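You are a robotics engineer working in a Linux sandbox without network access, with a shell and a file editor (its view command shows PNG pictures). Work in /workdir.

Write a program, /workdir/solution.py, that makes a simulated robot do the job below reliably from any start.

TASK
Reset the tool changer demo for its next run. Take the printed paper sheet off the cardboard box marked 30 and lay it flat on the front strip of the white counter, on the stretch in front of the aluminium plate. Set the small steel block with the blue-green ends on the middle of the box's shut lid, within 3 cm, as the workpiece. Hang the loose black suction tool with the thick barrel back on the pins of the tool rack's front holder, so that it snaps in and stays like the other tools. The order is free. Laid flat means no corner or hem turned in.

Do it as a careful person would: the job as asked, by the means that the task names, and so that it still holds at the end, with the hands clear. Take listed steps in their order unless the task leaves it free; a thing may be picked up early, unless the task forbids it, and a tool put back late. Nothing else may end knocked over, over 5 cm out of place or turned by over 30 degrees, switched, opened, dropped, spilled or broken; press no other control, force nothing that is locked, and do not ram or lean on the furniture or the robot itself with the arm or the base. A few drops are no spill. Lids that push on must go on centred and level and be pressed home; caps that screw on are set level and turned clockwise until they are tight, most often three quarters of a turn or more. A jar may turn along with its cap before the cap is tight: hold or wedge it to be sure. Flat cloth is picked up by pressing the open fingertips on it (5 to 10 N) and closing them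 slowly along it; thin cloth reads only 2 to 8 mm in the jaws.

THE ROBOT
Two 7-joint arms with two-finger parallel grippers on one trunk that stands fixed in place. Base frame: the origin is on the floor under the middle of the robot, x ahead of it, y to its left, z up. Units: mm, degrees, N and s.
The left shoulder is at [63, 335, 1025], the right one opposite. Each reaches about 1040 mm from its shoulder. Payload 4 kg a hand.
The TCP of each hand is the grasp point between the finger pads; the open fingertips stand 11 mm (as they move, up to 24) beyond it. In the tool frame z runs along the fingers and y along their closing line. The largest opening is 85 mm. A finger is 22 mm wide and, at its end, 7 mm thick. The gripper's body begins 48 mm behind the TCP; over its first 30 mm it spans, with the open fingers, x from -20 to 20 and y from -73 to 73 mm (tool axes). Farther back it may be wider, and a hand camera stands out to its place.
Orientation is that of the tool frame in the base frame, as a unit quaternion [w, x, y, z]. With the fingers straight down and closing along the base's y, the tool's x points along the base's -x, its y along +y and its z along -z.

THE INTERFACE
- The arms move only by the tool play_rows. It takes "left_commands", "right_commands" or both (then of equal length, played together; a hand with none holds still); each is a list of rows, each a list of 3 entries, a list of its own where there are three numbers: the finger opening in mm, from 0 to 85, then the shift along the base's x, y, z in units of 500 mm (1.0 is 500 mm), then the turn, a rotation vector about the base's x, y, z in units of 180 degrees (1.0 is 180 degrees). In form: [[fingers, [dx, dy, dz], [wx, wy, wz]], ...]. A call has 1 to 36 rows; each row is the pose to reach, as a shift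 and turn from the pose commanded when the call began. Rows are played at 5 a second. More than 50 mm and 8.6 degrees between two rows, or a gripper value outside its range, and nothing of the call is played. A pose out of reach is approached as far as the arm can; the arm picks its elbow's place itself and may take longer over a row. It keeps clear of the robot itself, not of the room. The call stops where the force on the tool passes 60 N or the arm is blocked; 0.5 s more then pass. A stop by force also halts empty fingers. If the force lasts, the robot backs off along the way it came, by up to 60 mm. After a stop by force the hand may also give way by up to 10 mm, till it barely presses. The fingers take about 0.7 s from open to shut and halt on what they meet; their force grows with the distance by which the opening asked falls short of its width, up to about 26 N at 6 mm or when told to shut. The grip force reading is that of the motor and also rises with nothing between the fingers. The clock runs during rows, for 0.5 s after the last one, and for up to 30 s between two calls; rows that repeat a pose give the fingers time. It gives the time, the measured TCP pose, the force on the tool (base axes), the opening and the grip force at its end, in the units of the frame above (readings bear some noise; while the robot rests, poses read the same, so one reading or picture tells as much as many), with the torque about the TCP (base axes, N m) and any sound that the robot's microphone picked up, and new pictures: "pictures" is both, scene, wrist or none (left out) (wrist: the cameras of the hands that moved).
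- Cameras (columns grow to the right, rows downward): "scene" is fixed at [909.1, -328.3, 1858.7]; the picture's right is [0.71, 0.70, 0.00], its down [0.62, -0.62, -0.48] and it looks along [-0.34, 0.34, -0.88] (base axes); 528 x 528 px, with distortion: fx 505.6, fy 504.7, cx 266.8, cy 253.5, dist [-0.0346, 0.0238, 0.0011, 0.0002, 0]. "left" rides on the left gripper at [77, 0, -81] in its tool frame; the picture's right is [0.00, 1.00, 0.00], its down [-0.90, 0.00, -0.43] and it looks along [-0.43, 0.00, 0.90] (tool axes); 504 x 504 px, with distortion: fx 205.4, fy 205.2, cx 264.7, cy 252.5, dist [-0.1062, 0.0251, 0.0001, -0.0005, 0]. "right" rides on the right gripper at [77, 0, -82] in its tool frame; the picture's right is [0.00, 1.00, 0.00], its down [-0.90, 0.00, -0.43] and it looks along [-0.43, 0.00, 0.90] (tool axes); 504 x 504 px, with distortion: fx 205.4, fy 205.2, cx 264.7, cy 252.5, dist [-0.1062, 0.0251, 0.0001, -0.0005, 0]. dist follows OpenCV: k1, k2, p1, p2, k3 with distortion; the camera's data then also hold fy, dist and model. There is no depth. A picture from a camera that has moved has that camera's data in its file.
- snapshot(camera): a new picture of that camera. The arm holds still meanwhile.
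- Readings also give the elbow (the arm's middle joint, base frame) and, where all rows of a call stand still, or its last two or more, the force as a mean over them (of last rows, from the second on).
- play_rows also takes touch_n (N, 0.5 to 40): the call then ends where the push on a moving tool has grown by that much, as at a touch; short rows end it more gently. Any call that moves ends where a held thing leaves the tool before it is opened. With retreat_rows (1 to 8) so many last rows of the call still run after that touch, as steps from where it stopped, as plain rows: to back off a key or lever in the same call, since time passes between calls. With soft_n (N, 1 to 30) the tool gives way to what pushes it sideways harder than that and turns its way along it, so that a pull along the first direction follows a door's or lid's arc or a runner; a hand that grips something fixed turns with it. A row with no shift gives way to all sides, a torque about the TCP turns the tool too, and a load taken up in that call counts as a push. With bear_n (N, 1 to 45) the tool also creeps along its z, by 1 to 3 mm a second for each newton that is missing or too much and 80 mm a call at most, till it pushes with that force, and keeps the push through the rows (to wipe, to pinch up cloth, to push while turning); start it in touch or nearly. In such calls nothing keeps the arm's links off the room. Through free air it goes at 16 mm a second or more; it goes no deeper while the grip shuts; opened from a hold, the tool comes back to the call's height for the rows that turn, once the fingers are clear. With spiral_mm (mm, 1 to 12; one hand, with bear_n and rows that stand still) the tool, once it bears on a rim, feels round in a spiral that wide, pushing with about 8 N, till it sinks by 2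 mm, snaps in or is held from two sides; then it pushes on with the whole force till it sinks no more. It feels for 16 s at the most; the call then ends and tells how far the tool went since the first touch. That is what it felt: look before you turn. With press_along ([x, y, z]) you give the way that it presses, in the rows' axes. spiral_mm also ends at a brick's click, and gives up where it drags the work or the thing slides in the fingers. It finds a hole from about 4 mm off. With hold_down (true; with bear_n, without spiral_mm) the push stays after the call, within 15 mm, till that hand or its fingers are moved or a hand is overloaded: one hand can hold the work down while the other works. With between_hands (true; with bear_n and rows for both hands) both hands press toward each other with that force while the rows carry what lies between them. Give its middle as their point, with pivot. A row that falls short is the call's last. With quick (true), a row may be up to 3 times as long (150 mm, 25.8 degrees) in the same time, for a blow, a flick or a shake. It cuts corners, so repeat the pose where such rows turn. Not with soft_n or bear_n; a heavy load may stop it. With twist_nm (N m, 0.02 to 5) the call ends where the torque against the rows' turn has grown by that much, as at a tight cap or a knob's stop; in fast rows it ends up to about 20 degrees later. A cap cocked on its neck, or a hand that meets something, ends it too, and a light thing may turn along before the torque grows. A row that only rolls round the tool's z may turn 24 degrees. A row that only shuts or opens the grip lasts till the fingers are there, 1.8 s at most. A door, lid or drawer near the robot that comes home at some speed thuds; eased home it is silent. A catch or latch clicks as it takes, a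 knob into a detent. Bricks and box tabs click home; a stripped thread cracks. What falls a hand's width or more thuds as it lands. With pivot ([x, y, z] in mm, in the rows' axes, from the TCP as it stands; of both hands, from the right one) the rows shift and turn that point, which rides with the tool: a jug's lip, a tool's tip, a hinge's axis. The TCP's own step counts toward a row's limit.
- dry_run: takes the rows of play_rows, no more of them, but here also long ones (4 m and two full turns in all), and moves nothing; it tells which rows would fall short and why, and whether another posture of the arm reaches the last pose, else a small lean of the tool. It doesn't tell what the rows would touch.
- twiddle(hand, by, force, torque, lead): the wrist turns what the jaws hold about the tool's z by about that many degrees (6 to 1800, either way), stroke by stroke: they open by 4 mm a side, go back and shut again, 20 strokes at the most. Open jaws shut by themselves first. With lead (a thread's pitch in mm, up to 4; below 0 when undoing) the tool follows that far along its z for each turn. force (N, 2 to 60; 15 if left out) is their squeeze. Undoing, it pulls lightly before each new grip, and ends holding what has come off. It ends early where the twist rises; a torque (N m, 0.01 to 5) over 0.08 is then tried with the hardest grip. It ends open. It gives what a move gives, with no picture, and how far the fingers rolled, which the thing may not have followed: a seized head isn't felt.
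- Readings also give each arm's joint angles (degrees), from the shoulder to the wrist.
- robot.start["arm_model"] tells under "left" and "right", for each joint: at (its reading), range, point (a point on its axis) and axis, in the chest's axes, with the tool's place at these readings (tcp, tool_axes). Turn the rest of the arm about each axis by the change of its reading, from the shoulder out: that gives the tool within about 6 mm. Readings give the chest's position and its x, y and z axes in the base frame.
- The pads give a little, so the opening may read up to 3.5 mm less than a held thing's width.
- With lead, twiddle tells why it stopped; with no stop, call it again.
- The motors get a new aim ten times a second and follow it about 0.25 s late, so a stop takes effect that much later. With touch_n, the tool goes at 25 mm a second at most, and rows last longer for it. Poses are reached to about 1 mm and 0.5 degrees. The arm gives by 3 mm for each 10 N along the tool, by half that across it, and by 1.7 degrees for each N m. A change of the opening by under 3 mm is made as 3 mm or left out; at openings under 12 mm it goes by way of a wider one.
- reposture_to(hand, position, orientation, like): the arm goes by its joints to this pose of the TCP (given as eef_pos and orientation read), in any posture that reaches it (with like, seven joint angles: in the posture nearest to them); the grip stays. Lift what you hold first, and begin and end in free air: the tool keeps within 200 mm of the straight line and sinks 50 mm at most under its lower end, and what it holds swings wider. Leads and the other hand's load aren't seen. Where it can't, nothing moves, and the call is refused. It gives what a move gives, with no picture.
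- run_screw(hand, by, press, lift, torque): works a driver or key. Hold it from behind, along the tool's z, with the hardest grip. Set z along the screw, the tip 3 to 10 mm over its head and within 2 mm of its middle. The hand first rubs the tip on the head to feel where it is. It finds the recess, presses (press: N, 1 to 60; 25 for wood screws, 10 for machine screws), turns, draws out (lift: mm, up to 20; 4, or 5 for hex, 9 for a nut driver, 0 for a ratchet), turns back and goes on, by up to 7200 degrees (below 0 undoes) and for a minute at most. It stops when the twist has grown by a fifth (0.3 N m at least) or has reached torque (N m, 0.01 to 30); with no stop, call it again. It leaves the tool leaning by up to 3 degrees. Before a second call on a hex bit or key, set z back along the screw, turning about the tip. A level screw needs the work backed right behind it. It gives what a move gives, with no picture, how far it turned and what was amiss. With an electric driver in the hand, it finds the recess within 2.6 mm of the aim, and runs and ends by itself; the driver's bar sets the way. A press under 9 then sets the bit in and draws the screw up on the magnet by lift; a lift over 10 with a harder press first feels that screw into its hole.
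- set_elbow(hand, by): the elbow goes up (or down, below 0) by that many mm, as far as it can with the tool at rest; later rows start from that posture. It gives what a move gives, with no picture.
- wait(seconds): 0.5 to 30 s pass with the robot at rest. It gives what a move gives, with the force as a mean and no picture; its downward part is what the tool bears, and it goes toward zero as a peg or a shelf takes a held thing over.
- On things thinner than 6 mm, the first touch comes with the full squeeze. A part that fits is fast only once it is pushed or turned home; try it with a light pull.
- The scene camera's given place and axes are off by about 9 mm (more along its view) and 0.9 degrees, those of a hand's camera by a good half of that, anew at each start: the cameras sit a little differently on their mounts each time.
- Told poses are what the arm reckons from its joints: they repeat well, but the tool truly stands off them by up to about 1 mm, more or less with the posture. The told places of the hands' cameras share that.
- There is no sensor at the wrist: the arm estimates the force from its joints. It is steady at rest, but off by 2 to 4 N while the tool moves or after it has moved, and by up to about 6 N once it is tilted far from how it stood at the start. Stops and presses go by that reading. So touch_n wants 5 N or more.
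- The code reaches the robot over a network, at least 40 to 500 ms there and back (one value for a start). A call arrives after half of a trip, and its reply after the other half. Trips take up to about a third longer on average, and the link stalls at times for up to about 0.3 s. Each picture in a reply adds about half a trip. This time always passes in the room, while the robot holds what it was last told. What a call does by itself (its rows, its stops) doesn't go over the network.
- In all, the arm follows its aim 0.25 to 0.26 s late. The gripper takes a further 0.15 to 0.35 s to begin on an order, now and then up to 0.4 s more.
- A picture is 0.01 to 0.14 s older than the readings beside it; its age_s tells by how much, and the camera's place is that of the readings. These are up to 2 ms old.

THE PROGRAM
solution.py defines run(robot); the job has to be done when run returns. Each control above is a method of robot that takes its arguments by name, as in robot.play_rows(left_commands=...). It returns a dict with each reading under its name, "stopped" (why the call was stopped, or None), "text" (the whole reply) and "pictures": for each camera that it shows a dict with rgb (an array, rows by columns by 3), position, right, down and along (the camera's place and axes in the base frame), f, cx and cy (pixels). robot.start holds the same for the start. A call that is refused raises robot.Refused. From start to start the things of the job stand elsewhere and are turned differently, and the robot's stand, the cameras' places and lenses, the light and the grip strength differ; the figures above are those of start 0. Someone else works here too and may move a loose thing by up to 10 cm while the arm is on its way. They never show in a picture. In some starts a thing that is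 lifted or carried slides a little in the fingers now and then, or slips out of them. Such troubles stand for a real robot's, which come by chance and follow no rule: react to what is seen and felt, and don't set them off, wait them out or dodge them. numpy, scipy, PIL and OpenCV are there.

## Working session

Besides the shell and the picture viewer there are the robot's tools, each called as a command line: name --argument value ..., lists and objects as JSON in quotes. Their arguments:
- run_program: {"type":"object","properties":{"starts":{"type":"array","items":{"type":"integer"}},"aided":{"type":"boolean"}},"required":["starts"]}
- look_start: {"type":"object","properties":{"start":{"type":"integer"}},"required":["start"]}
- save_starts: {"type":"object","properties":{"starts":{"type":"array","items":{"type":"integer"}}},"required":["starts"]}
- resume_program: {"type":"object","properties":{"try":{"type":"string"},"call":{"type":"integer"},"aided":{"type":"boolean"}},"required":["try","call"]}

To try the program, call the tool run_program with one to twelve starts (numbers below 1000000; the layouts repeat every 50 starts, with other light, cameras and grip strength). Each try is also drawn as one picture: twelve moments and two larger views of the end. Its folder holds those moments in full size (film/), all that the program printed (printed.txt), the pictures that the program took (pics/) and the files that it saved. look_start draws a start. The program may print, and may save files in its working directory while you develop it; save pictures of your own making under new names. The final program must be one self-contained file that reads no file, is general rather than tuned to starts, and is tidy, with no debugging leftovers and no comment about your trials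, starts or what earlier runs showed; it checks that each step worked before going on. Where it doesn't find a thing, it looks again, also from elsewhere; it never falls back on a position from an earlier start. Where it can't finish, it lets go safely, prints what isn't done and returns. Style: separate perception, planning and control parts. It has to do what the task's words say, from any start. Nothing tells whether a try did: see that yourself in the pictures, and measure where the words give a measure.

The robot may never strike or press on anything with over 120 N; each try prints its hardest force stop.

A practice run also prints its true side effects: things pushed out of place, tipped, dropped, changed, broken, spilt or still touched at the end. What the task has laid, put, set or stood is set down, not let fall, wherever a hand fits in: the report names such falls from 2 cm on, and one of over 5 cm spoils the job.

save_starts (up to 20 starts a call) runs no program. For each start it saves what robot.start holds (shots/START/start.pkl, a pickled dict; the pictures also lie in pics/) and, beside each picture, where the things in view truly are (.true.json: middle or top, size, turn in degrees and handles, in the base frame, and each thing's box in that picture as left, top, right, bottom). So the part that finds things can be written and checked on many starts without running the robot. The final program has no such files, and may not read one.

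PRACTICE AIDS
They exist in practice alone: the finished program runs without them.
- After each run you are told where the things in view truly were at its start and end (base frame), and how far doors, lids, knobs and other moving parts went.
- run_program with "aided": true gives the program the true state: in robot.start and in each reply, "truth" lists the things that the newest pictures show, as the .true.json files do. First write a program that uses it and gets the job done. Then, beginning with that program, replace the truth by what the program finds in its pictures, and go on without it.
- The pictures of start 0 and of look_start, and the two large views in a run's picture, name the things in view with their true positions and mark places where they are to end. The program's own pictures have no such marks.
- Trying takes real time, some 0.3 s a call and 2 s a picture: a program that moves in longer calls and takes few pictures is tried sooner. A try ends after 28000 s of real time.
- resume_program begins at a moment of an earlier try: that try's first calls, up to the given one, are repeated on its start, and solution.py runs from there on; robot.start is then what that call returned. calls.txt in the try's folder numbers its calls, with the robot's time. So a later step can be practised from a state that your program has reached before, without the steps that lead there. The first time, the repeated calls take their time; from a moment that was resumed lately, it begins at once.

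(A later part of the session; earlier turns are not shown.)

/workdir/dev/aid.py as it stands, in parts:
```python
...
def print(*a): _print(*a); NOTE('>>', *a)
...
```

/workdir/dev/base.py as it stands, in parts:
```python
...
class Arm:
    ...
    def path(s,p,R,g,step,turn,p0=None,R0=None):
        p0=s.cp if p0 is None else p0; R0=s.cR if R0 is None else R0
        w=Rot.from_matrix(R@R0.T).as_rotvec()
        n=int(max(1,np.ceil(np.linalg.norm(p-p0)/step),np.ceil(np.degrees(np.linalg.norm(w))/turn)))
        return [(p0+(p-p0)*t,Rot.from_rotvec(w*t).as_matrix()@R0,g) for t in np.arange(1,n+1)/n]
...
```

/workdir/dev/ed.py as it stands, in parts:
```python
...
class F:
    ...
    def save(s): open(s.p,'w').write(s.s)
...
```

run_program --starts '[2002,2019,2022,2024,2025,2026,2029,2030,2031,2033]'

```text
start 2002: the program ran to its end; ended at 367 s after 201 calls; force stops 0; side effects: none; picture: runs/034_start2002/film.png
truly, at the start (base frame, mm): printed paper sheet middle [845.0, 95.0, 918.0], its own corners [[791.0, 177.0, 918.0], [792.0, 13.0, 920.0], [899.0, 13.0, 918.0], [898.0, 178.0, 919.0]], 100% lying open; counter front strip top [605.0, 120.0, 850.0], turned -90.0 degrees; small sample block middle [659.0, -365.0, 859.0], turned -138.0 degrees; box top top [846.0, 95.0, 918.0], turned -90.0 degrees; front tool holder middle [873.0, -90.0, 1028.0], turned 87.0 degrees
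truly, at the end (base frame, mm): printed paper sheet middle [617.0, 51.0, 850.0], its own corners [[563.0, 133.0, 850.0], [563.0, -32.0, 852.0], [670.0, -32.0, 850.0], [670.0, 133.0, 851.0]], 100% lying open; counter front strip top [605.0, 120.0, 850.0], turned -90.0 degrees; small sample block middle [845.0, 94.0, 927.0], turned -179.0 degrees; box top top [845.0, 95.0, 918.0], turned -90.0 degrees; front tool holder middle [873.0, -90.0, 1028.0], turned 87.0 degrees
truly, parts that move: white cardboard box lid turns from 0 (shut) to 165 (open) degrees: -0 at the start, -0 to -0 on the way, -0 at the end; grey laptop ctrl key slides from 0 (shut) to 2 (open) mm: -0 at the start, -0 to -0 on the way, -0 at the end; grey laptop caps key slides from 0 (shut) to 2 (open) mm: -0 at the start, -0 to -0 on the way, -0 at the end; dark laptop right key slides from 0 (shut) to 2 (open) mm: -0 at the start, -0 to -0 on the way, -0 at the end; dark laptop down key slides from 0 (shut) to 2 (open) mm: -0 at the start, -0 to -0 on the way, -0 at the end; dark laptop end key slides from 0 (shut) to 2 (open) mm: -0 at the start, -0 to -0 on the way, -0 at the end; dark laptop up key slides from 0 (shut) to 2 (open) mm: -0 at the start, -0 to -0 on the way, -0 at the end; dark laptop left key slides from 0 (shut) to 2 (open) mm: -0 at the start, -0 to -0 on the way, -0 at the end
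Done: the sheet is laid flat on the counter's front strip
Done: the block is set on the middle of the box's lid
Done: the suction tool is snapped onto the rack's front holder

start 2019: the program ran to its end; ended at 397 s after 225 calls; force stops 0; side effects: none; picture: runs/034_start2019/film.png
truly, at the start (base frame, mm): printed paper sheet middle [795.0, 95.0, 918.0], its own corners [[741.0, 177.0, 918.0], [742.0, 13.0, 920.0], [849.0, 13.0, 918.0], [848.0, 178.0, 919.0]], 100% lying open; counter front strip top [555.0, 120.0, 850.0], turned -90.0 degrees; small sample block middle [566.0, -65.0, 859.0], turned 53.0 degrees; box top top [796.0, 95.0, 918.0], turned -90.0 degrees; front tool holder middle [823.0, -90.0, 1028.0], turned 87.0 degrees
truly, at the end (base frame, mm): printed paper sheet middle [568.0, 48.0, 850.0], its own corners [[515.0, 131.0, 850.0], [513.0, -34.0, 853.0], [620.0, -35.0, 850.0], [622.0, 130.0, 851.0]], 100% lying open; counter front strip top [555.0, 120.0, 850.0], turned -90.0 degrees; small sample block middle [796.0, 96.0, 927.0], turned 180.0 degrees; box top top [795.0, 95.0, 918.0], turned -90.0 degrees; front tool holder middle [823.0, -90.0, 1028.0], turned 87.0 degrees; demo flyer middle [535.0, -680.0, 850.0], its own corners [[450.0, -777.0, 850.0], [597.0, -792.0, 850.0], [619.0, -583.0, 850.0], [472.0, -568.0, 850.0]], 100% lying open
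truly, parts that move: white cardboard box lid turns from 0 (shut) to 165 (open) degrees: -0 at the start, -0 to -0 on the way, -0 at the end; grey laptop ctrl key slides from 0 (shut) to 2 (open) mm: -0 at the start, -0 to -0 on the way, -0 at the end; grey laptop caps key slides from 0 (shut) to 2 (open) mm: -0 at the start, -0 to -0 on the way, -0 at the end; dark laptop right key slides from 0 (shut) to 2 (open) mm: -0 at the start, -0 to -0 on the way, -0 at the end; dark laptop down key slides from 0 (shut) to 2 (open) mm: -0 at the start, -0 to -0 on the way, -0 at the end; dark laptop end key slides from 0 (shut) to 2 (open) mm: -0 at the start, -0 to -0 on the way, -0 at the end; dark laptop up key slides from 0 (shut) to 2 (open) mm: -0 at the start, -0 to -0 on the way, -0 at the end; dark laptop left key slides from 0 (shut) to 2 (open) mm: -0 at the start, -0 to -0 on the way, -0 at the end
Done: the sheet is laid flat on the counter's front strip
Done: the block is set on the middle of the box's lid
Done: the suction tool is snapped onto the rack's front holder

start 2022: the program ran to its end; ended at 404 s after 206 calls; force stops 0; side effects: none; picture: runs/034_start2022/film.png
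truly, at the start (base frame, mm): printed paper sheet middle [745.0, 45.0, 918.0], its own corners [[691.0, 127.0, 918.0], [692.0, -37.0, 920.0], [799.0, -37.0, 918.0], [798.0, 128.0, 919.0]], 100% lying open; counter front strip top [505.0, 70.0, 850.0], turned -90.0 degrees; small sample block middle [577.0, -200.0, 859.0], turned 152.0 degrees; box top top [746.0, 45.0, 918.0], turned -90.0 degrees; front tool holder middle [773.0, -140.0, 1028.0], turned 87.0 degrees
truly, at the end (base frame, mm): printed paper sheet middle [516.0, -2.0, 850.0], its own corners [[464.0, 82.0, 851.0], [461.0, -83.0, 853.0], [568.0, -85.0, 850.0], [571.0, 80.0, 851.0]], 100% lying open; counter front strip top [505.0, 70.0, 850.0], turned -90.0 degrees; small sample block middle [748.0, 46.0, 927.0], turned 179.0 degrees; box top top [745.0, 45.0, 918.0], turned -90.0 degrees; front tool holder middle [773.0, -140.0, 1028.0], turned 87.0 degrees; suction tool middle [770.0, -192.0, 1026.0], turned 88.0 degrees; grey laptop network plug middle [695.0, -527.0, 862.0], turned 1.0 degrees
truly, parts that move: white cardboard box lid turns from 0 (shut) to 165 (open) degrees: -0 at the start, -0 to -0 on the way, -0 at the end; grey laptop ctrl key slides from 0 (shut) to 2 (open) mm: -0 at the start, -0 to -0 on the way, -0 at the end; grey laptop caps key slides from 0 (shut) to 2 (open) mm: -0 at the start, -0 to -0 on the way, -0 at the end; dark laptop right key slides from 0 (shut) to 2 (open) mm: -0 at the start, -0 to -0 on the way, -0 at the end; dark laptop down key slides from 0 (shut) to 2 (open) mm: -0 at the start, -0 to -0 on the way, -0 at the end; dark laptop end key slides from 0 (shut) to 2 (open) mm: -0 at the start, -0 to -0 on the way, -0 at the end; dark laptop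 up key slides from 0 (shut) to 2 (open) mm: -0 at the start, -0 to -0 on the way, -0 at the end; dark laptop left key slides from 0 (shut) to 2 (open) mm: -0 at the start, -0 to -0 on the way, -0 at the end
Done: the sheet is laid flat on the counter's front strip
Done: the block is set on the middle of the box's lid
Done: the suction tool is snapped onto the rack's front holder

start 2024: the program ran to its end; ended at 371 s after 196 calls; force stops 0; side effects: none; picture: runs/034_start2024/film.png
truly, at the start (base frame, mm): printed paper sheet middle [845.0, 95.0, 918.0], its own corners [[791.0, 177.0, 918.0], [792.0, 13.0, 920.0], [899.0, 13.0, 918.0], [898.0, 178.0, 919.0]], 100% lying open; counter front strip top [605.0, 120.0, 850.0], turned -90.0 degrees; small sample block middle [598.0, -361.0, 859.0], turned 117.0 degrees; box top top [846.0, 95.0, 918.0], turned -90.0 degrees; front tool holder middle [873.0, -90.0, 1028.0], turned 87.0 degrees
truly, at the end (base frame, mm): printed paper sheet middle [617.0, 50.0, 850.0], its own corners [[562.0, 132.0, 850.0], [564.0, -33.0, 852.0], [671.0, -31.0, 850.0], [669.0, 133.0, 851.0]], 100% lying open; counter front strip top [605.0, 120.0, 850.0], turned -90.0 degrees; small sample block middle [846.0, 95.0, 927.0], turned 180.0 degrees; box top top [845.0, 95.0, 918.0], turned -90.0 degrees; front tool holder middle [873.0, -90.0, 1028.0], turned 87.0 degrees
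truly, parts that move: white cardboard box lid turns from 0 (shut) to 165 (open) degrees: -0 at the start, -0 to -0 on the way, -0 at the end; dark laptop right key slides from 0 (shut) to 2 (open) mm: -0 at the start, -0 to -0 on the way, -0 at the end; dark laptop down key slides from 0 (shut) to 2 (open) mm: -0 at the start, -0 to -0 on the way, -0 at the end; dark laptop end key slides from 0 (shut) to 2 (open) mm: -0 at the start, -0 to -0 on the way, -0 at the end; dark laptop up key slides from 0 (shut) to 2 (open) mm: -0 at the start, -0 to -0 on the way, -0 at the end; dark laptop left key slides from 0 (shut) to 2 (open) mm: -0 at the start, -0 to -0 on the way, -0 at the end; dark laptop pgdn key slides from 0 (shut) to 2 (open) mm: -0 at the start, -0 to -0 on the way, -0 at the end; dark laptop shift key slides from 0 (shut) to 2 (open) mm: -0 at the start, -0 to -0 on the way, -0 at the end
Done: the sheet is laid flat on the counter's front strip
Done: the block is set on the middle of the box's lid
Done: the suction tool is snapped onto the rack's front holder

start 2025: the program ran to its end; ended at 346 s after 196 calls; force stops 0; side effects: none; picture: runs/034_start2025/film.png
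truly, at the start (base frame, mm): printed paper sheet middle [795.0, 145.0, 918.0], its own corners [[741.0, 227.0, 918.0], [742.0, 63.0, 920.0], [849.0, 63.0, 918.0], [848.0, 228.0, 919.0]], 100% lying open; counter front strip top [555.0, 170.0, 850.0], turned -90.0 degrees; small sample block middle [466.0, -147.0, 859.0], turned -115.0 degrees; box top top [796.0, 145.0, 918.0], turned -90.0 degrees; front tool holder middle [823.0, -40.0, 1028.0], turned 87.0 degrees
truly, at the end (base frame, mm): printed paper sheet middle [569.0, 102.0, 850.0], its own corners [[516.0, 185.0, 850.0], [515.0, 20.0, 852.0], [622.0, 19.0, 850.0], [623.0, 184.0, 851.0]], 100% lying open; counter front strip top [555.0, 170.0, 850.0], turned -90.0 degrees; small sample block middle [797.0, 145.0, 927.0], turned -1.0 degrees; box top top [795.0, 145.0, 918.0], turned -90.0 degrees; front tool holder middle [823.0, -40.0, 1028.0], turned 87.0 degrees; demo flyer middle [535.0, -630.0, 850.0], its own corners [[450.0, -727.0, 850.0], [597.0, -742.0, 850.0], [619.0, -533.0, 850.0], [472.0, -518.0, 850.0]], 100% lying open
truly, parts that move: white cardboard box lid turns from 0 (shut) to 165 (open) degrees: -0 at the start, -0 to -0 on the way, -0 at the end; grey laptop ctrl key slides from 0 (shut) to 2 (open) mm: -0 at the start, -0 to -0 on the way, -0 at the end; grey laptop shift key slides from 0 (shut) to 2 (open) mm: -0 at the start, -0 to -0 on the way, -0 at the end; grey laptop caps key slides from 0 (shut) to 2 (open) mm: -0 at the start, -0 to -0 on the way, -0 at the end; dark laptop right key slides from 0 (shut) to 2 (open) mm: -0 at the start, -0 to -0 on the way, -0 at the end; dark laptop down key slides from 0 (shut) to 2 (open) mm: -0 at the start, -0 to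 -0 on the way, -0 at the end; dark laptop end key slides from 0 (shut) to 2 (open) mm: -0 at the start, -0 to -0 on the way, -0 at the end; dark laptop up key slides from 0 (shut) to 2 (open) mm: -0 at the start, -0 to -0 on the way, -0 at the end
Done: the sheet is laid flat on the counter's front strip
Done: the block is set on the middle of the box's lid
Done: the suction tool is snapped onto the rack's front holder

start 2026: the program ran to its end; ended at 408 s after 216 calls; force stops 0; side effects: none; picture: runs/034_start2026/film.png
truly, at the start (base frame, mm): printed paper sheet middle [845.0, 95.0, 918.0], its own corners [[791.0, 177.0, 918.0], [792.0, 13.0, 920.0], [899.0, 13.0, 918.0], [898.0, 178.0, 919.0]], 100% lying open; counter front strip top [605.0, 120.0, 850.0], turned -90.0 degrees; small sample block middle [599.0, -274.0, 859.0], turned 73.0 degrees; box top top [846.0, 95.0, 918.0], turned -90.0 degrees; front tool holder middle [873.0, -90.0, 1028.0], turned 87.0 degrees
truly, at the end (base frame, mm): printed paper sheet middle [618.0, 50.0, 850.0], its own corners [[565.0, 133.0, 851.0], [564.0, -32.0, 853.0], [670.0, -33.0, 850.0], [672.0, 132.0, 851.0]], 100% lying open; counter front strip top [605.0, 120.0, 850.0], turned -90.0 degrees; small sample block middle [843.0, 95.0, 927.0], turned -180.0 degrees; box top top [845.0, 95.0, 918.0], turned -90.0 degrees; front tool holder middle [873.0, -90.0, 1028.0], turned 87.0 degrees
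truly, parts that move: white cardboard box lid turns from 0 (shut) to 165 (open) degrees: -0 at the start, -0 to -0 on the way, -0 at the end; grey laptop ctrl key slides from 0 (shut) to 2 (open) mm: -0 at the start, -0 to -0 on the way, -0 at the end; grey laptop shift key slides from 0 (shut) to 2 (open) mm: -0 at the start, -0 to -0 on the way, -0 at the end; dark laptop right key slides from 0 (shut) to 2 (open) mm: -0 at the start, -0 to -0 on the way, -0 at the end; dark laptop down key slides from 0 (shut) to 2 (open) mm: -0 at the start, -0 to -0 on the way, -0 at the end; dark laptop up key slides from 0 (shut) to 2 (open) mm: -0 at the start, -0 to -0 on the way, -0 at the end; dark laptop end key slides from 0 (shut) to 2 (open) mm: -0 at the start, -0 to -0 on the way, -0 at the end; dark laptop left key slides from 0 (shut) to 2 (open) mm: -0 at the start, -0 to -0 on the way, -0 at the end
Setback: the block is no longer where it was.
Done: the sheet is laid flat on the counter's front strip
Done: the block is set on the middle of the box's lid
Done: the suction tool is snapped onto the rack's front holder

start 2029: the program ran to its end; ended at 376 s after 198 calls; force stops 0; side effects: none; picture: runs/034_start2029/film.png
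truly, at the start (base frame, mm): printed paper sheet middle [745.0, 95.0, 918.0], its own corners [[691.0, 177.0, 918.0], [692.0, 13.0, 920.0], [799.0, 13.0, 918.0], [798.0, 178.0, 919.0]], 100% lying open; counter front strip top [505.0, 120.0, 850.0], turned -90.0 degrees; small sample block middle [561.0, -99.0, 859.0], turned -178.0 degrees; box top top [746.0, 95.0, 918.0], turned -90.0 degrees; front tool holder middle [773.0, -90.0, 1028.0], turned 87.0 degrees
truly, at the end (base frame, mm): printed paper sheet middle [517.0, 50.0, 850.0], its own corners [[463.0, 132.0, 850.0], [464.0, -33.0, 852.0], [571.0, -32.0, 850.0], [570.0, 133.0, 851.0]], 100% lying open; counter front strip top [505.0, 120.0, 850.0], turned -90.0 degrees; small sample block middle [747.0, 95.0, 927.0], turned 180.0 degrees; box top top [745.0, 95.0, 918.0], turned -90.0 degrees; front tool holder middle [773.0, -90.0, 1028.0], turned 87.0 degrees; grey laptop network plug middle [695.0, -477.0, 862.0], turned 1.0 degrees; demo flyer middle [485.0, -680.0, 850.0], its own corners [[400.0, -777.0, 850.0], [547.0, -792.0, 850.0], [569.0, -583.0, 850.0], [422.0, -568.0, 850.0]], 100% lying open; grey laptop ctrl key middle [722.0, -512.0, 873.0], slid to -0.0 (shut 0.0, open 2.0)
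truly, parts that move: white cardboard box lid turns from 0 (shut) to 165 (open) degrees: -0 at the start, -0 to -0 on the way, -0 at the end; grey laptop ctrl key slides from 0 (shut) to 2 (open) mm: -0 at the start, -0 to -0 on the way, -0 at the end; grey laptop caps key slides from 0 (shut) to 2 (open) mm: -0 at the start, -0 to -0 on the way, -0 at the end; grey laptop grave key slides from 0 (shut) to 2 (open) mm: -0 at the start, -0 to -0 on the way, -0 at the end; dark laptop right key slides from 0 (shut) to 2 (open) mm: -0 at the start, -0 to -0 on the way, -0 at the end; dark laptop down key slides from 0 (shut) to 2 (open) mm: -0 at the start, -0 to -0 on the way, -0 at the end; dark laptop end key slides from 0 (shut) to 2 (open) mm: -0 at the start, -0 to -0 on the way, -0 at the end; dark laptop up key slides from 0 (shut) to 2 (open) mm: -0 at the start, -0 to -0 on the way, -0 at the end
Done: the sheet is laid flat on the counter's front strip
Done: the block is set on the middle of the box's lid
Done: the suction tool is snapped onto the rack's front holder

start 2030: the program ran to its end; ended at 446 s after 234 calls; force stops 0; side effects: none; picture: runs/034_start2030/film.png
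truly, at the start (base frame, mm): printed paper sheet middle [845.0, 145.0, 918.0], its own corners [[791.0, 227.0, 918.0], [792.0, 63.0, 920.0], [899.0, 63.0, 918.0], [898.0, 228.0, 919.0]], 100% lying open; counter front strip top [605.0, 170.0, 850.0], turned -90.0 degrees; small sample block middle [592.0, 69.0, 859.0], turned -135.0 degrees; box top top [846.0, 145.0, 918.0], turned -90.0 degrees; front tool holder middle [873.0, -40.0, 1028.0], turned 87.0 degrees
truly, at the end (base frame, mm): printed paper sheet middle [619.0, 103.0, 850.0], its own corners [[566.0, 186.0, 850.0], [565.0, 21.0, 852.0], [672.0, 20.0, 850.0], [673.0, 185.0, 851.0]], 100% lying open; counter front strip top [605.0, 170.0, 850.0], turned -90.0 degrees; small sample block middle [845.0, 145.0, 927.0], turned 0.0 degrees; box top top [845.0, 145.0, 918.0], turned -90.0 degrees; front tool holder middle [873.0, -40.0, 1028.0], turned 87.0 degrees; demo flyer middle [585.0, -630.0, 850.0], its own corners [[500.0, -727.0, 850.0], [647.0, -742.0, 850.0], [669.0, -533.0, 850.0], [522.0, -518.0, 850.0]], 100% lying open
truly, parts that move: white cardboard box lid turns from 0 (shut) to 165 (open) degrees: -0 at the start, -0 to -0 on the way, -0 at the end; grey laptop ctrl key slides from 0 (shut) to 2 (open) mm: -0 at the start, -0 to -0 on the way, -0 at the end; grey laptop shift key slides from 0 (shut) to 2 (open) mm: -0 at the start, -0 to -0 on the way, -0 at the end; grey laptop caps key slides from 0 (shut) to 2 (open) mm: -0 at the start, -0 to -0 on the way, -0 at the end; dark laptop right key slides from 0 (shut) to 2 (open) mm: -0 at the start, -0 to -0 on the way, -0 at the end; dark laptop down key slides from 0 (shut) to 2 (open) mm: -0 at the start, -0 to -0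 on the way, -0 at the end; dark laptop end key slides from 0 (shut) to 2 (open) mm: -0 at the start, -0 to -0 on the way, -0 at the end; dark laptop up key slides from 0 (shut) to 2 (open) mm: -0 at the start, -0 to -0 on the way, -0 at the end
Done: the sheet is laid flat on the counter's front strip
Done: the block is set on the middle of the box's lid
Done: the suction tool is snapped onto the rack's front holder

start 2031: the program ran to its end; ended at 400 s after 220 calls; force stops 0; side effects: none; picture: runs/034_start2031/film.png
truly, at the start (base frame, mm): printed paper sheet middle [845.0, 95.0, 918.0], its own corners [[791.0, 177.0, 918.0], [792.0, 13.0, 920.0], [899.0, 13.0, 918.0], [898.0, 178.0, 919.0]], 100% lying open; counter front strip top [605.0, 120.0, 850.0], turned -90.0 degrees; small sample block middle [641.0, -419.0, 859.0], turned -151.0 degrees; box top top [846.0, 95.0, 918.0], turned -90.0 degrees; front tool holder middle [873.0, -90.0, 1028.0], turned 87.0 degrees
truly, at the end (base frame, mm): printed paper sheet middle [615.0, 50.0, 850.0], its own corners [[562.0, 132.0, 850.0], [562.0, -33.0, 852.0], [669.0, -33.0, 850.0], [669.0, 132.0, 851.0]], 100% lying open; counter front strip top [605.0, 120.0, 850.0], turned -90.0 degrees; small sample block middle [845.0, 95.0, 927.0], turned -179.0 degrees; box top top [845.0, 95.0, 918.0], turned -90.0 degrees; front tool holder middle [873.0, -90.0, 1028.0], turned 87.0 degrees
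truly, parts that move: white cardboard box lid turns from 0 (shut) to 165 (open) degrees: -0 at the start, -0 to -0 on the way, -0 at the end; dark laptop right key slides from 0 (shut) to 2 (open) mm: -0 at the start, -0 to -0 on the way, -0 at the end; dark laptop end key slides from 0 (shut) to 2 (open) mm: -0 at the start, -0 to -0 on the way, -0 at the end; dark laptop down key slides from 0 (shut) to 2 (open) mm: -0 at the start, -0 to -0 on the way, -0 at the end; dark laptop up key slides from 0 (shut) to 2 (open) mm: -0 at the start, -0 to -0 on the way, -0 at the end; dark laptop left key slides from 0 (shut) to 2 (open) mm: -0 at the start, -0 to -0 on the way, -0 at the end; dark laptop shift key slides from 0 (shut) to 2 (open) mm: -0 at the start, -0 to -0 on the way, -0 at the end; dark laptop pgdn key slides from 0 (shut) to 2 (open) mm: -0 at the start, -0 to -0 on the way, -0 at the end
Setback: the block is not in the fingers.
Done: the sheet is laid flat on the counter's front strip
Done: the block is set on the middle of the box's lid
Done: the suction tool is snapped onto the rack's front holder

start 2033: the program ran to its end; ended at 487 s after 241 calls; force stops 0; side effects: none; picture: runs/034_start2033/film.png
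truly, at the start (base frame, mm): printed paper sheet middle [845.0, 145.0, 918.0], its own corners [[791.0, 227.0, 918.0], [792.0, 63.0, 920.0], [899.0, 63.0, 918.0], [898.0, 228.0, 919.0]], 100% lying open; counter front strip top [605.0, 170.0, 850.0], turned -90.0 degrees; small sample block middle [638.0, -223.0, 859.0], turned -69.0 degrees; box top top [846.0, 145.0, 918.0], turned -90.0 degrees; front tool holder middle [873.0, -40.0, 1028.0], turned 87.0 degrees
truly, at the end (base frame, mm): printed paper sheet middle [618.0, 100.0, 850.0], its own corners [[565.0, 183.0, 850.0], [564.0, 18.0, 852.0], [671.0, 17.0, 850.0], [672.0, 182.0, 851.0]], 100% lying open; counter front strip top [605.0, 170.0, 850.0], turned -90.0 degrees; small sample block middle [844.0, 145.0, 927.0], turned 0.0 degrees; box top top [845.0, 145.0, 918.0], turned -90.0 degrees; front tool holder middle [873.0, -40.0, 1028.0], turned 87.0 degrees; demo flyer middle [585.0, -630.0, 850.0], its own corners [[500.0, -727.0, 850.0], [647.0, -742.0, 850.0], [669.0, -533.0, 850.0], [522.0, -518.0, 850.0]], 100% lying open
truly, parts that move: white cardboard box lid turns from 0 (shut) to 165 (open) degrees: -0 at the start, -0 to -0 on the way, -0 at the end; grey laptop ctrl key slides from 0 (shut) to 2 (open) mm: -0 at the start, -0 to -0 on the way, -0 at the end; grey laptop caps key slides from 0 (shut) to 2 (open) mm: -0 at the start, -0 to -0 on the way, -0 at the end; grey laptop grave key slides from 0 (shut) to 2 (open) mm: -0 at the start, -0 to -0 on the way, -0 at the end; dark laptop right key slides from 0 (shut) to 2 (open) mm: -0 at the start, -0 to -0 on the way, -0 at the end; dark laptop down key slides from 0 (shut) to 2 (open) mm: -0 at the start, -0 to -0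 on the way, -0 at the end; dark laptop end key slides from 0 (shut) to 2 (open) mm: -0 at the start, -0 to -0 on the way, -0 at the end; dark laptop up key slides from 0 (shut) to 2 (open) mm: -0 at the start, -0 to -0 on the way, -0 at the end
Setback: stopped in row 27 (left hand): the held thing left the tool; the commanded pose is now the measured one.
Setback: stopped in row 8 (left hand): the held thing left the tool; the commanded pose is now the measured one.
Done: the sheet is laid flat on the counter's front strip
Done: the block is set on the middle of the box's lid
Done: the suction tool is snapped onto the rack's front holder
```

```bash
cd /workdir && ls runs | tail -15 && ls runs/034_start2033 runs/034_start2033/film && ls runs/034_start2033/pics | tail -20 && cat runs/034_start2033/printed.txt
```

```text
031_start1016
032_start1008
032_start1010
033_start1015
033_start1018
034_start2002
034_start2019
034_start2022
034_start2024
034_start2025
034_start2026
034_start2029
034_start2030
034_start2031
034_start2033
runs/034_start2033:
calls.txt
film
film.png
pics
printed.txt
solution.py

runs/034_start2033/film:
00_0s.png
01_32s.png
02_56s.png
03_80s.png
04_107s.png
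05_136s.png
06_164s.png
07_210s.png
08_263s.png
09_325s.png
10_405s.png
11_487s.png
229_right.json
229_right.png
232_right.json
232_right.png
236_right.json
236_right.png
239_right.json
239_right.png
241_right.json
241_right.png
251_right.json
251_right.png
262_right.json
262_right.png
270_left.json
270_left.png
273_left.json
273_left.png
281_right.json
281_right.png
Setback: stopped in row 27 (left hand): the held thing left the tool; the commanded pose is now the measured one.
Setback: stopped in row 8 (left hand): the held thing left the tool; the commanded pose is now the measured one.
Done: the sheet is laid flat on the counter's front strip
Done: the block is set on the middle of the box's lid
Done: the suction tool is snapped onto the rack's front holder
```

```bash
cd /workdir && cat src/e_job.py
```

```text
# ======================================================================================
# The job
# ======================================================================================
# Each step's advance() looks, and either sees its goal reached or makes one move toward it.


class Workplace:
    """Both arms and what they have seen: looks for things and moves them about."""

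    def __init__(self, robot):
        self.arms = {side: Arm(robot, side) for side in ("left", "right")}
        self.start_shots = {side: (robot.start["pictures"][side], arm.pose) for side, arm in self.arms.items()}
        self.things = {}
        self.strip = None  # the middle of the front strip, in front of the plate
        self.engaged = None  # the arm whose hand is down at a thing or holds it
        self.load = None  # what it holds: its name, the grasp and where it was taken from

    def others(self, *names):
        return {name: pose for name, pose in self.things.items() if name in BOUNDS and name not in names}

    def park_both(self):
        for arm in self.arms.values():
            arm.park(self.others())
        return True

    def use(self, side):
        """The arm on that side, with the other one out of its way."""
        for arm in self.arms.values():
            if arm.side != side:
                arm.park(self.others())
        return self.arms[side]

    # ---- looking

    def survey(self):
        """Calibrate the hand cameras, get a first idea of where things are, and find the strip."""
        views = []
        for arm in self.arms.values():
            side = arm.reach.outward
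            overview = shift(450, 225 * side, COUNTER_HEIGHT + 350) @ turn(z=-10 * side) @ leaning(45)
            arm.unwind()
            arm.travel(overview, self.others())
            shots = [self.start_shots[arm.side], (arm.picture(), arm.pose)]
            arm.calibrate(shots)
            views += [arm.view_of(picture) for picture, _ in shots]
        for name, look in (("rack", "rack"), ("tool", "tool"), ("block", "block"),
                           ("sheet", "sheet on lid"), ("box", "sheet on lid")):
            pose = find(views, LOOKS[look]._replace(threshold=0.3))
            CHECK(name, pose)  #DEV
            if pose is not None:
                self.things[name] = pose
        rack = self.measure_rack()
        for y in (-100, 100, -250):
            view = self.look_down_on(np.array([450, y, COUNTER_HEIGHT]), 400, (-18, -12))
            edge = view and find_counter_edge(view)
            if edge is not None:
                self.strip = edge @ shift(12 + STRIP_DEPTH / 2, placed(inv(edge), spot(rack))[1] + np.mean(PLATE_SPAN))
                return True
        raise Setback("the counter's edge is not to be seen")

    def look_at(self, target, offsets, side):
        """A view of the target from the first of the offsets that the hand can reach, or None."""
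        arm = self.arms[side]
        goal = arm.reach.viewpoint(arm.mount, target, offsets, self.others())
        if goal is None:
            return None
        self.use(side).travel(goal, self.others())
        return arm.look()

    def look_down_on(self, target, distance, slants, nearer_hand=True):
        for side in ("left", "right") if (target[1] > 0) == nearer_hand else ("right", "left"):
            facing = turn(z=self.arms[side].reach.bearing(target))
            view = self.look_at(target, [placed(facing @ turn(y=-slant), (0, 0, distance)) for slant in slants], side)
            if view is not None:
                return view
        return None

    def views_along_counter(self):
        stations = [(560, y) for y in (-520, -260, -10, 250)] + [(760, y) for y in (130, -130, -330)]
        return filter(None, (self.look_down_on(np.array([x, y, COUNTER_HEIGHT + 100]), 300, (20, 35, 50))
                             for x, y in stations))

    def likely_places(self, name, looks):
        """Where the thing was last seen, then wherever a search along the counter shows its like."""
        if name in self.things:
            yield self.things[name]
            yield shift(-50, -40, 50) @ self.things[name]
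        for view in self.views_along_counter():
            yield from (pose for pose in (find([view], LOOKS[look]) for look in looks) if pose is not None)

    def locate(self, name, looks, slants=(15, 30, 45, 60)):
        """Where the thing is now: its pose, which of the looks it has, and the close view that shows it."""
        for guess in self.likely_places(name, looks):
            for view in filter(None, (self.look_down_on(spot(guess), 230, slants, nearer) for nearer in (True, False))):
                for look in looks:
                    pose = find([view], LOOKS[look])
                    if pose is not None and apart(pose, guess)[0] < 150:
                        self.things[name] = pose
                        CHECK(name, pose)  #DEV
                        return pose, look, view
        raise Setback(f"the {name} is nowhere to be seen")

    def measure_rack(self):
        """The rack's exact pose, from over its left side, where the pins stand against the counter."""
        rack, _, _ = self.locate("rack", ["rack"], slants=(35, 50))
        views = []
        for offset in ((-85, 55, 90), (-35, 40, 75), (-55, 70, 55)):
            offsets = [placed(attitude(rack), offset) - (back, 0, 0) for back in (0, 15, 30, 50)]
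            views += filter(None, [self.look_at(placed(rack, (0, 20, -20)), offsets, "right")])
            rack = find_holder(views, rack) if views else None
            if rack is None:
                raise Setback("the front holder's pins are not to be seen")
            self.things["rack"] = rack
            CHECK("rack", rack)  #DEV
        return rack

    def clear_place(self, along, side, inward=0):
        """A place on the front strip, turned to suit the arm on that side."""
        point = placed(self.strip, (inward, along, 0))
        return shift(*point) @ turn(z=self.arms[side].reach.bearing(point))

    def block_stopovers(self):
        """Places beside the sheet's stretch from which the left hand can take the block to the box."""
        stops = [self.clear_place(along, "left") for along in (-190, 210)]
        return [(100 + apart(stop, self.things["block"])[0] / 10, stop) for stop in stops]

    # ---- handling

    def choose(self, name, options):
        """The cheapest of the transfers that an arm can do."""
        things, opening = self.others(name), OPENINGS[name]
        for option in sorted(options, key=lambda option: option.cost):
            arm = self.arms[option.side]
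            pick, place = self.things[name] @ option.grasp, option.goal @ option.grasp
            if workable(arm.reach, pick, opening, things) and workable(arm.reach, place, opening, things):
                path = carry_path(arm.reach, name, option.grasp, HOVER @ pick, HOVER @ place, things)
                if path and arm.can_follow(arm.reach.sweep(arm.aim, pick) + path):
                    return option
        for arm in self.arms.values():
            arm.unwind()
        raise Setback(f"no hand can take the {name} where it lies")

    def grip(self, name, arm, grasp):
        """From the approach pose: go in, unless the fingers come down on something, and shut them."""
        self.engaged, self.load = arm, (name, grasp, self.things[name])
        arm.move(self.things[name] @ grasp, step=8)
        NOTE('in', *apart(arm.aim, arm.pose))  #DEV
        if not agree(arm.aim, arm.pose, 4, 4):
            raise Setback(f"the fingers met something on their way to the {name}")
        arm.set_fingers(0)
        NOTE('grip', arm.width)  #DEV
        self.check_grip(name, arm)

    def pick(self, name, arm, grasp):
        """Grip the thing, if a last look shows it still in its place, and lift it a little."""
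        pose = self.things[name]
        arm.travel(pose @ grasp @ APPROACH, self.others(), OPENINGS[name])
        if not still_there(arm.look(), f"{name} on lid" if pose[2, 3] > LID_HEIGHT - 5 else name, pose):
            raise Setback(f"the {name} is no longer where it was")
        self.grip(name, arm, grasp)
        arm.move(HOVER @ arm.aim, step=6)
        self.check_grip(name, arm)

    @staticmethod
    def check_grip(name, arm):
        if not arm.is_holding():
            raise Setback(f"the {name} is not in the fingers")

    def carry(self, name, arm, grasp, goal):
        """Take a held thing to the goal, no higher than the things on the way call for."""
        path = carry_path(arm.reach, name, grasp, arm.aim, goal @ grasp, self.others(name))
        if path is None:
            raise Setback(f"no free way for the {name}")
        try:
            arm.follow(path)
        finally:
            last_held = arm.aim @ inv(grasp)
            self.things[name] = shift(z=LOOKS[name].height - last_held[2, 3]) @ last_held

    def transfer(self, name, options):
        """Pick the thing up and set it down as the best of the options says."""
        option = self.choose(name, options)
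        NOTE(option)  #DEV
        arm = self.use(option.side)
        self.pick(name, arm, option.grasp)
        self.carry(name, arm, option.grasp, HOVER @ option.goal)
        self.check_grip(name, arm)
        self.set_down(name, arm, option.grasp)

    def set_down(self, name, arm, grasp):
        """Lower the thing till it is felt to rest, then let go and draw back."""
        if not arm.lower_to_touch(step=2, farthest=arm.aim[2, 3] - COUNTER_HEIGHT, lag=2.8):
            raise Setback(f"there is nothing under the {name} to set it on")
        self.things[name] = arm.pose @ inv(grasp)
        NOTE('down', self.things[name][2, 3])  #DEV
        arm.ease_open(min(arm.width + 17, FULLY_OPEN))
        self.draw_back(arm, arm.aim @ APPROACH)

    def draw_back(self, arm, pose):
        self.load = None
        arm.move(pose, step=8)
        self.engaged = None

    def recover(self):
        """After a setback: put back what a hand still holds, or else set it down, and draw that hand clear."""
        arm = self.engaged
        if self.load:
            name, grasp, origin = self.load
            with suppress(Setback):
                arm.settle()
                if arm.is_holding() and not agree(arm.aim, origin @ grasp, 20, 5):
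                    self.carry(name, arm, grasp, HOVER @ origin)
            arm.settle()
            if arm.is_holding():
                self.set_down(name, arm, grasp)
        if self.engaged:
            self.engaged = self.load = None
            arm.set_fingers(min(arm.width + 15, FULLY_OPEN) if arm.opening == 0 else arm.opening)
            arm.move(shift(z=15) @ arm.aim @ APPROACH)


class SheetStep:
    """Slide the sheet over the box's front, take it by the overhang and lay it on the strip."""

    goal = "the sheet is laid flat on the counter's front strip"

    def __init__(self, place):
        self.place = place
        self.taken_off = False

    def advance(self):
        place = self.place
        if not self.taken_off:
            self.clear_stretch()
        sheet, look, view = place.locate("sheet", ["sheet on lid", "sheet"], slants=(40, 50, 60))
        if look == "sheet on lid":
            self.take_off_box(sheet, view)
        elif self.in_place(sheet):
            return True
        else:
            self.slide(sheet, look, spot(sheet), spot(place.strip) - spot(sheet))
        return False

    def clear_stretch(self):
        """Put the block aside if it lies where the sheet is to go."""
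        place = self.place
        view = place.look_down_on(placed(place.strip, (30, 0, 0)), 260, (15, 30))
        block = view and find([view], LOOKS["block"])
        CHECK("block", block)  #DEV
        if block is not None:
            place.things["block"] = block
            if -135 < placed(inv(place.strip), spot(block))[1] < 175:
                place.locate("block", ["block"])
                place.transfer("block", block_transfers(place.block_stopovers()))

    def in_place(self, sheet):
        """Whether all four corners lie on the strip and in front of the plate."""
        corners = np.abs(placed(inv(self.place.strip), sheet_corners(sheet)))
        return np.all(corners[:, :2] < (STRIP_DEPTH / 2 - 15, np.ptp(PLATE_SPAN) / 2 - 10))

    def take_off_box(self, sheet, view):
        """Slide the sheet forward or, once enough of it overhangs the box, carry it to the strip."""
        box = find_box_under(view, sheet)
        CHECK("box", box)  #DEV
        if box is None:  # the sheet hides the whole lid
            box = shift(*spot(sheet)) @ attitude(near_edge(sheet, self.place.strip))
        self.place.things["box"] = box
        edge = near_edge(sheet, box)
        overhang = -placed(inv(box), spot(edge))[0] - BOX_HALF[0]
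        NOTE('overhang', overhang)  #DEV
        if overhang < 22:
            self.slide(sheet, "sheet on lid", spot(sheet) + 30 * box[:3, 0], (overhang - 33) * box[:3, 0])
        else:
            self.lay_down(self.pinch(edge), apart(edge, sheet)[0])

    def slide(self, sheet, look, point, way):
        """Rest two fingertips on the sheet, lightly enough not to crease it, and draw it along."""
        arm = self.place.use("left")
        press = shift(*point) @ attitude(self.place.strip) @ leaning(35) @ shift(8, 0, -finger_reach(FULLY_OPEN))
        arm.travel(press @ APPROACH, self.place.others())
        if not still_there(arm.look(), look, sheet):
            raise Setback("the sheet is no longer where it was")
        self.place.engaged = arm
        arm.move(shift(z=6) @ press)
        if not arm.lower_to_touch(step=1, farthest=12, lag=1.25):
            raise Setback("the fingertips did not meet the sheet")
        arm.move(shift(*way) @ arm.aim, step=2)
        self.place.things["sheet"] = shift(*way) @ sheet
        self.place.draw_back(arm, shift(z=30) @ arm.aim)

    def pinch(self, edge):
        """Scoop up the overhanging edge with the lower finger while the upper one comes down on it."""
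        arm = self.place.use("left")
        arm.park(self.place.others())
        arm.travel(edge @ shift(-35, 0, -28) @ sheet_pinch(26, 46), self.place.others(), 46)
        self.place.engaged = arm
        for depth, opening in ((32, 46), (20, 30), (12, 14), (6, 0)):
            arm.opening = opening
            arm.move(edge @ shift(13, 0, -depth) @ sheet_pinch(26, opening), step=8)
        arm.set_fingers(0)
        NOTE('pinch', arm.width)  #DEV
        if arm.width < 0.4:
            arm.set_fingers(30)
            arm.move(shift(*-35 * edge[:3, 0]) @ arm.aim)
            raise Setback("the sheet is not in the fingers")
        return arm

    def lay_down(self, arm, half_length):
        """Let the far edge touch first, lower the held edge, then roll the fingers out from under it."""
        landing = self.place.strip @ shift(15 - half_length, 0, 3)
        self.taken_off, self.place.things["sheet"] = True, self.place.strip @ shift(x=60)
        arm.move(shift(-10, 0, 25) @ arm.aim, step=8)
        arm.move(landing @ shift(20, 0, 90) @ sheet_pinch(30, 0), step=15)
        arm.move(landing @ shift(10, 0, 40) @ sheet_pinch(30, 0), step=8)
        arm.move(landing @ sheet_pinch(40, 0), step=5)
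        for slope, opening in ((40, 16), (50, 24), (60, 30), (70, 30), (80, 30)):
            arm.opening = opening
            arm.move(landing @ shift(x=20 - slope / 2) @ sheet_pinch(slope, opening), step=2)
        arm.move(landing @ shift(-60, 0, 2) @ sheet_pinch(80, 30), step=5)
        self.place.draw_back(arm, shift(z=60) @ arm.aim)


class BlockStep:
    """Set the block on the middle of the lid, by way of a stop on the counter if one grasp won't do."""

    goal = "the block is set on the middle of the box's lid"

    def __init__(self, place):
        self.place = place
        self.righting_moves_left = 7

    def advance(self):
        place = self.place
        box, _, view = place.locate("box", ["box"], slants=(40, 50, 60))
        block = find([view], LOOKS["block on lid"])
        CHECK("block", block)  #DEV
        if block is not None and np.all(np.abs(placed(inv(box), spot(block))[:2]) < BOX_HALF + 5):
            place.things["block"] = block
            if apart(block, box)[0] < 18:
                return True
        else:
            block, _, view = place.locate("block", ["block"])
            if is_overturned(view, block) and self.righting_moves_left:
                self.turn_upright(block)
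                return False
        facing = shift(*spot(box)) @ attitude(place.strip)
        on_lid = [(abs(yaw) / 5, facing @ turn(z=yaw)) for yaw in range(-45, 46, 15)]
        place.transfer("block", block_transfers(on_lid + place.block_stopovers()))
        return False

    def turn_upright(self, block):
        """For a block that has fallen on its back: lay it square before the left arm, or from there tip it over."""
        self.righting_moves_left -= 1
        ready = self.place.clear_place(-230, "left", inward=30)
        if any(agree(block @ turn(z=way), ready, 20, 20) for way in (90, -90)):
            self.place.transfer("block", block_rightings(self.place.clear_place(260, "left", inward=-85)))
        else:
            self.place.transfer("block", block_transfers([(0, ready)] + self.place.block_stopovers(), (1, 3)))


class ToolStep:
    """Turn the tool on the counter till it can be taken by its head, then push it onto the pins."""

    goal = "the suction tool is snapped onto the rack's front holder"

    def __init__(self, place):
        self.place = place
        self.at_rack = False

    def advance(self):
        place, arm = self.place, self.place.arms["right"]
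        seat = place.things["rack"] @ SEAT_TILT
        if self.at_rack:
            tool = self.inspect(seat, [(-70, 110, 40), (-90, 100, 50), (-120, 100, 50)])
            NOTE('hung', tool is not None and VEC(inv(seat) @ tool))  #DEV
            if tool is not None and agree(tool, seat, 6, 6) and abs(turn_vector(inv(seat) @ tool)[0]) < 3:
                return True
            if tool is not None and agree(tool, seat, 15, 15):
                self.push_home(arm, tool, seat)
                return False
            self.at_rack = False
            seat = place.measure_rack() @ SEAT_TILT
        rough, _, _ = place.locate("tool", ["tool"])
        tool = self.inspect(rough, [(0, 115, 90), (-40, 95, 100), (40, 95, 100), (0, 70, 120)])
        if tool is not None and workable(arm.reach, tool @ HANGING_GRASP, OPENINGS["tool"], place.others("tool")):
            place.things["tool"] = tool
            self.hang(place.use("right"), seat)
        else:
            tool = place.things["tool"] = rough if tool is None else tool
            place.transfer("tool", tool_transfers(tool, [place.clear_place(-300, "right")]))
        return False

    def inspect(self, rough, offsets):
        """The tool's exact pose from a look at its end face, or None."""
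        view = self.place.look_at(spot(rough), placed(attitude(rough), offsets), "right")
        tool = None if view is None else find_head(view, rough)
        CHECK("tool", tool)  #DEV
        return tool

    def hang(self, arm, seat):
        """Carry the tool to the holder and snap it in; if that fails, draw it off the pins again."""
        self.place.pick("tool", arm, HANGING_GRASP)
        self.see_held(arm)
        self.place.carry("tool", arm, HANGING_GRASP, seat @ shift(z=40))
        self.at_rack, before_pins = True, arm.aim
        try:
            self.snap_in(arm, seat, self.feel_for_pins(arm, seat, self.line_up(arm, seat)))
        except Setback:
            arm.move(before_pins, step=4)
            raise
        self.let_go(arm, seat)

    def push_home(self, arm, tool, seat):
        """Take hold of a tool that hangs loose on the pins and snap it in."""
        arm.travel(tool @ HANGING_GRASP @ APPROACH, self.place.others(), 58)
        self.place.grip("tool", arm, HANGING_GRASP)
        try:
            self.snap_in(arm, seat, seat @ HANGING_GRASP)
        finally:
            self.let_go(arm, seat)

    def let_go(self, arm, seat):
        arm.ease_open(58)
        self.place.things["tool"] = seat
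        self.place.draw_back(arm, arm.aim @ APPROACH)

    @staticmethod
    def see_held(arm):
        """The exact pose of the tool in the hand."""
        expected = arm.pose @ inv(HANGING_GRASP)
        tool = find_head(arm.look(masked=False), expected)
        CHECK("tool", tool)  #DEV
        if tool is None or not agree(tool, expected, 12, 15):
            raise Setback("the tool has shifted in the fingers")
        NOTE('in hand', VEC(inv(expected) @ tool))  #DEV
        return tool

    def line_up(self, arm, seat):
        """Bring the holes just before the pins by sight; gives the hand pose that would seat the tool."""
        ready = seat @ shift(z=18)
        for _ in range(4):
            tool = self.see_held(arm)
            grasp, miss = inv(tool) @ arm.aim, placed(inv(ready), spot(tool))
            NOTE('ready', VEC(inv(ready) @ tool))  #DEV
            if norm(miss[:2]) < 0.7 and agree(tool, ready, 2.5, 1.2):
                break
            arm.move(ready @ grasp, step=5)
        return seat @ grasp

    @staticmethod
    def feel_for_pins(arm, seat, home):
        """Bear lightly on the pins' tips and circle till they enter; gives the corrected seating pose."""
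        def at(x, y, out):
            return shift(*seat[:3, :3] @ (x, y, out)) @ home

        arm.move(at(0, 0, 9.5), step=1.5)
        for radius in (0, 1.5, 2.5, 3.5, 4.5, 5.5):
            if radius:
                arm.follow([at(radius * np.cos(a), radius * np.sin(a), 9.5) for a in np.linspace(0, 2 * np.pi, 16)]
                           + [at(0, 0, 9.5)])
            x, y, out = (spot(arm.pose) - spot(home)) @ seat[:3, :3]
            NOTE('feel', radius, x, y, out)  #DEV
            if out < 11.5:
                return at(x, y, 0)
        raise Setback("the pins did not find the tool's holes")

    def snap_in(self, arm, seat, home):
        """Push ever harder, by aiming the springy arm beyond the seat, till the catch is heard."""
        for beyond in (0, 12, 18, 22, 26, 32):
            arm.move(shift(*-beyond * seat[:3, 2]) @ home, step=2)
            NOTE('push', beyond, (spot(arm.pose) - spot(home)) @ seat[:3, 2])  #DEV
            if "snap" in arm.text or "click" in arm.text:
                break
        arm.move(home, step=3)
        tool = self.see_held(arm)
        NOTE('seated', VEC(inv(seat) @ tool))  #DEV
        if not agree(tool, seat, 5, 6):
            raise Setback("the tool did not go onto the pins")


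def pursue(place, advance, attempts):
    """Repeat a step's look-and-act cycle till it sees its goal reached."""
    for _ in range(attempts):
        try:
            place.recover()
            if advance():
                return True
        except Setback as setback:
            print(f"Setback: {setback}.")
    return False


def run(robot):
    place = Workplace(robot)
    steps = [SheetStep(place), BlockStep(place), ToolStep(place)]
    done = [False] * len(steps)
    if pursue(place, place.survey, 3):
        for attempts in (14, 7):  # the second round checks that everything still holds
            done = [pursue(place, step.advance, attempts) for step in steps]
    pursue(place, place.park_both, 3)
    for step, reached in zip(steps, done):
        print(("Done: " if reached else "Not done: ") + step.goal)
```

```bash
cd /workdir && python3 - <<'E'
from PIL import Image, ImageDraw
import glob,os
ds=sorted(glob.glob('runs/034_start*'))
ims=[]
for d in ds:
    f=glob.glob(d+'/film/11_*.png')[0]
    im=Image.open(f); print(d,im.size, os.path.basename(f))
    ims.append((d,im))
w,h=ims[0][1].size
s=400/w
M=Image.new('RGB',(400*4,int(h*s)*3))
for i,(d,im) in enumerate(ims):
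    t=im.convert('RGB').resize((400,int(h*s)))
    ImageDraw.Draw(t).text((5,5),d[-4:],fill=(255,0,0))
    M.paste(t,((i%4)*400,(i//4)*int(h*s)))
M.save('/tmp/m1.png')
for d in ds:
    print(d, sorted(os.listdir(d+'/pics'))[-12:][1::2])
E
```

```text
runs/034_start2002 (640, 400) 11_367s.png
runs/034_start2019 (640, 400) 11_397s.png
runs/034_start2022 (640, 400) 11_404s.png
runs/034_start2024 (640, 400) 11_371s.png
runs/034_start2025 (640, 400) 11_346s.png
runs/034_start2026 (640, 400) 11_408s.png
runs/034_start2029 (640, 400) 11_376s.png
runs/034_start2030 (640, 400) 11_446s.png
runs/034_start2031 (640, 400) 11_400s.png
runs/034_start2033 (640, 400) 11_487s.png
runs/034_start2002 ['201_right.png', '210_right.png', '221_right.png', '226_left.png', '230_left.png', '235_right.png']
runs/034_start2019 ['228_right.png', '235_right.png', '246_right.png', '252_left.png', '255_left.png', '260_right.png']
runs/034_start2022 ['203_right.png', '212_right.png', '223_right.png', '226_right.png', '234_left.png', '239_right.png']
runs/034_start2024 ['196_right.png', '202_right.png', '212_right.png', '220_left.png', '223_left.png', '229_right.png']
runs/034_start2025 ['196_right.png', '202_right.png', '213_right.png', '219_left.png', '222_left.png', '230_right.png']
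runs/034_start2026 ['213_right.png', '220_right.png', '231_right.png', '239_left.png', '242_left.png', '250_right.png']
runs/034_start2029 ['198_right.png', '205_right.png', '216_right.png', '222_left.png', '225_left.png', '233_right.png']
runs/034_start2030 ['235_right.png', '242_right.png', '253_right.png', '259_left.png', '262_left.png', '270_right.png']
runs/034_start2031 ['223_right.png', '230_right.png', '241_right.png', '247_left.png', '250_left.png', '255_right.png']
runs/034_start2033 ['241_right.png', '251_right.png', '262_right.png', '270_left.png', '273_left.png', '281_right.png']
```

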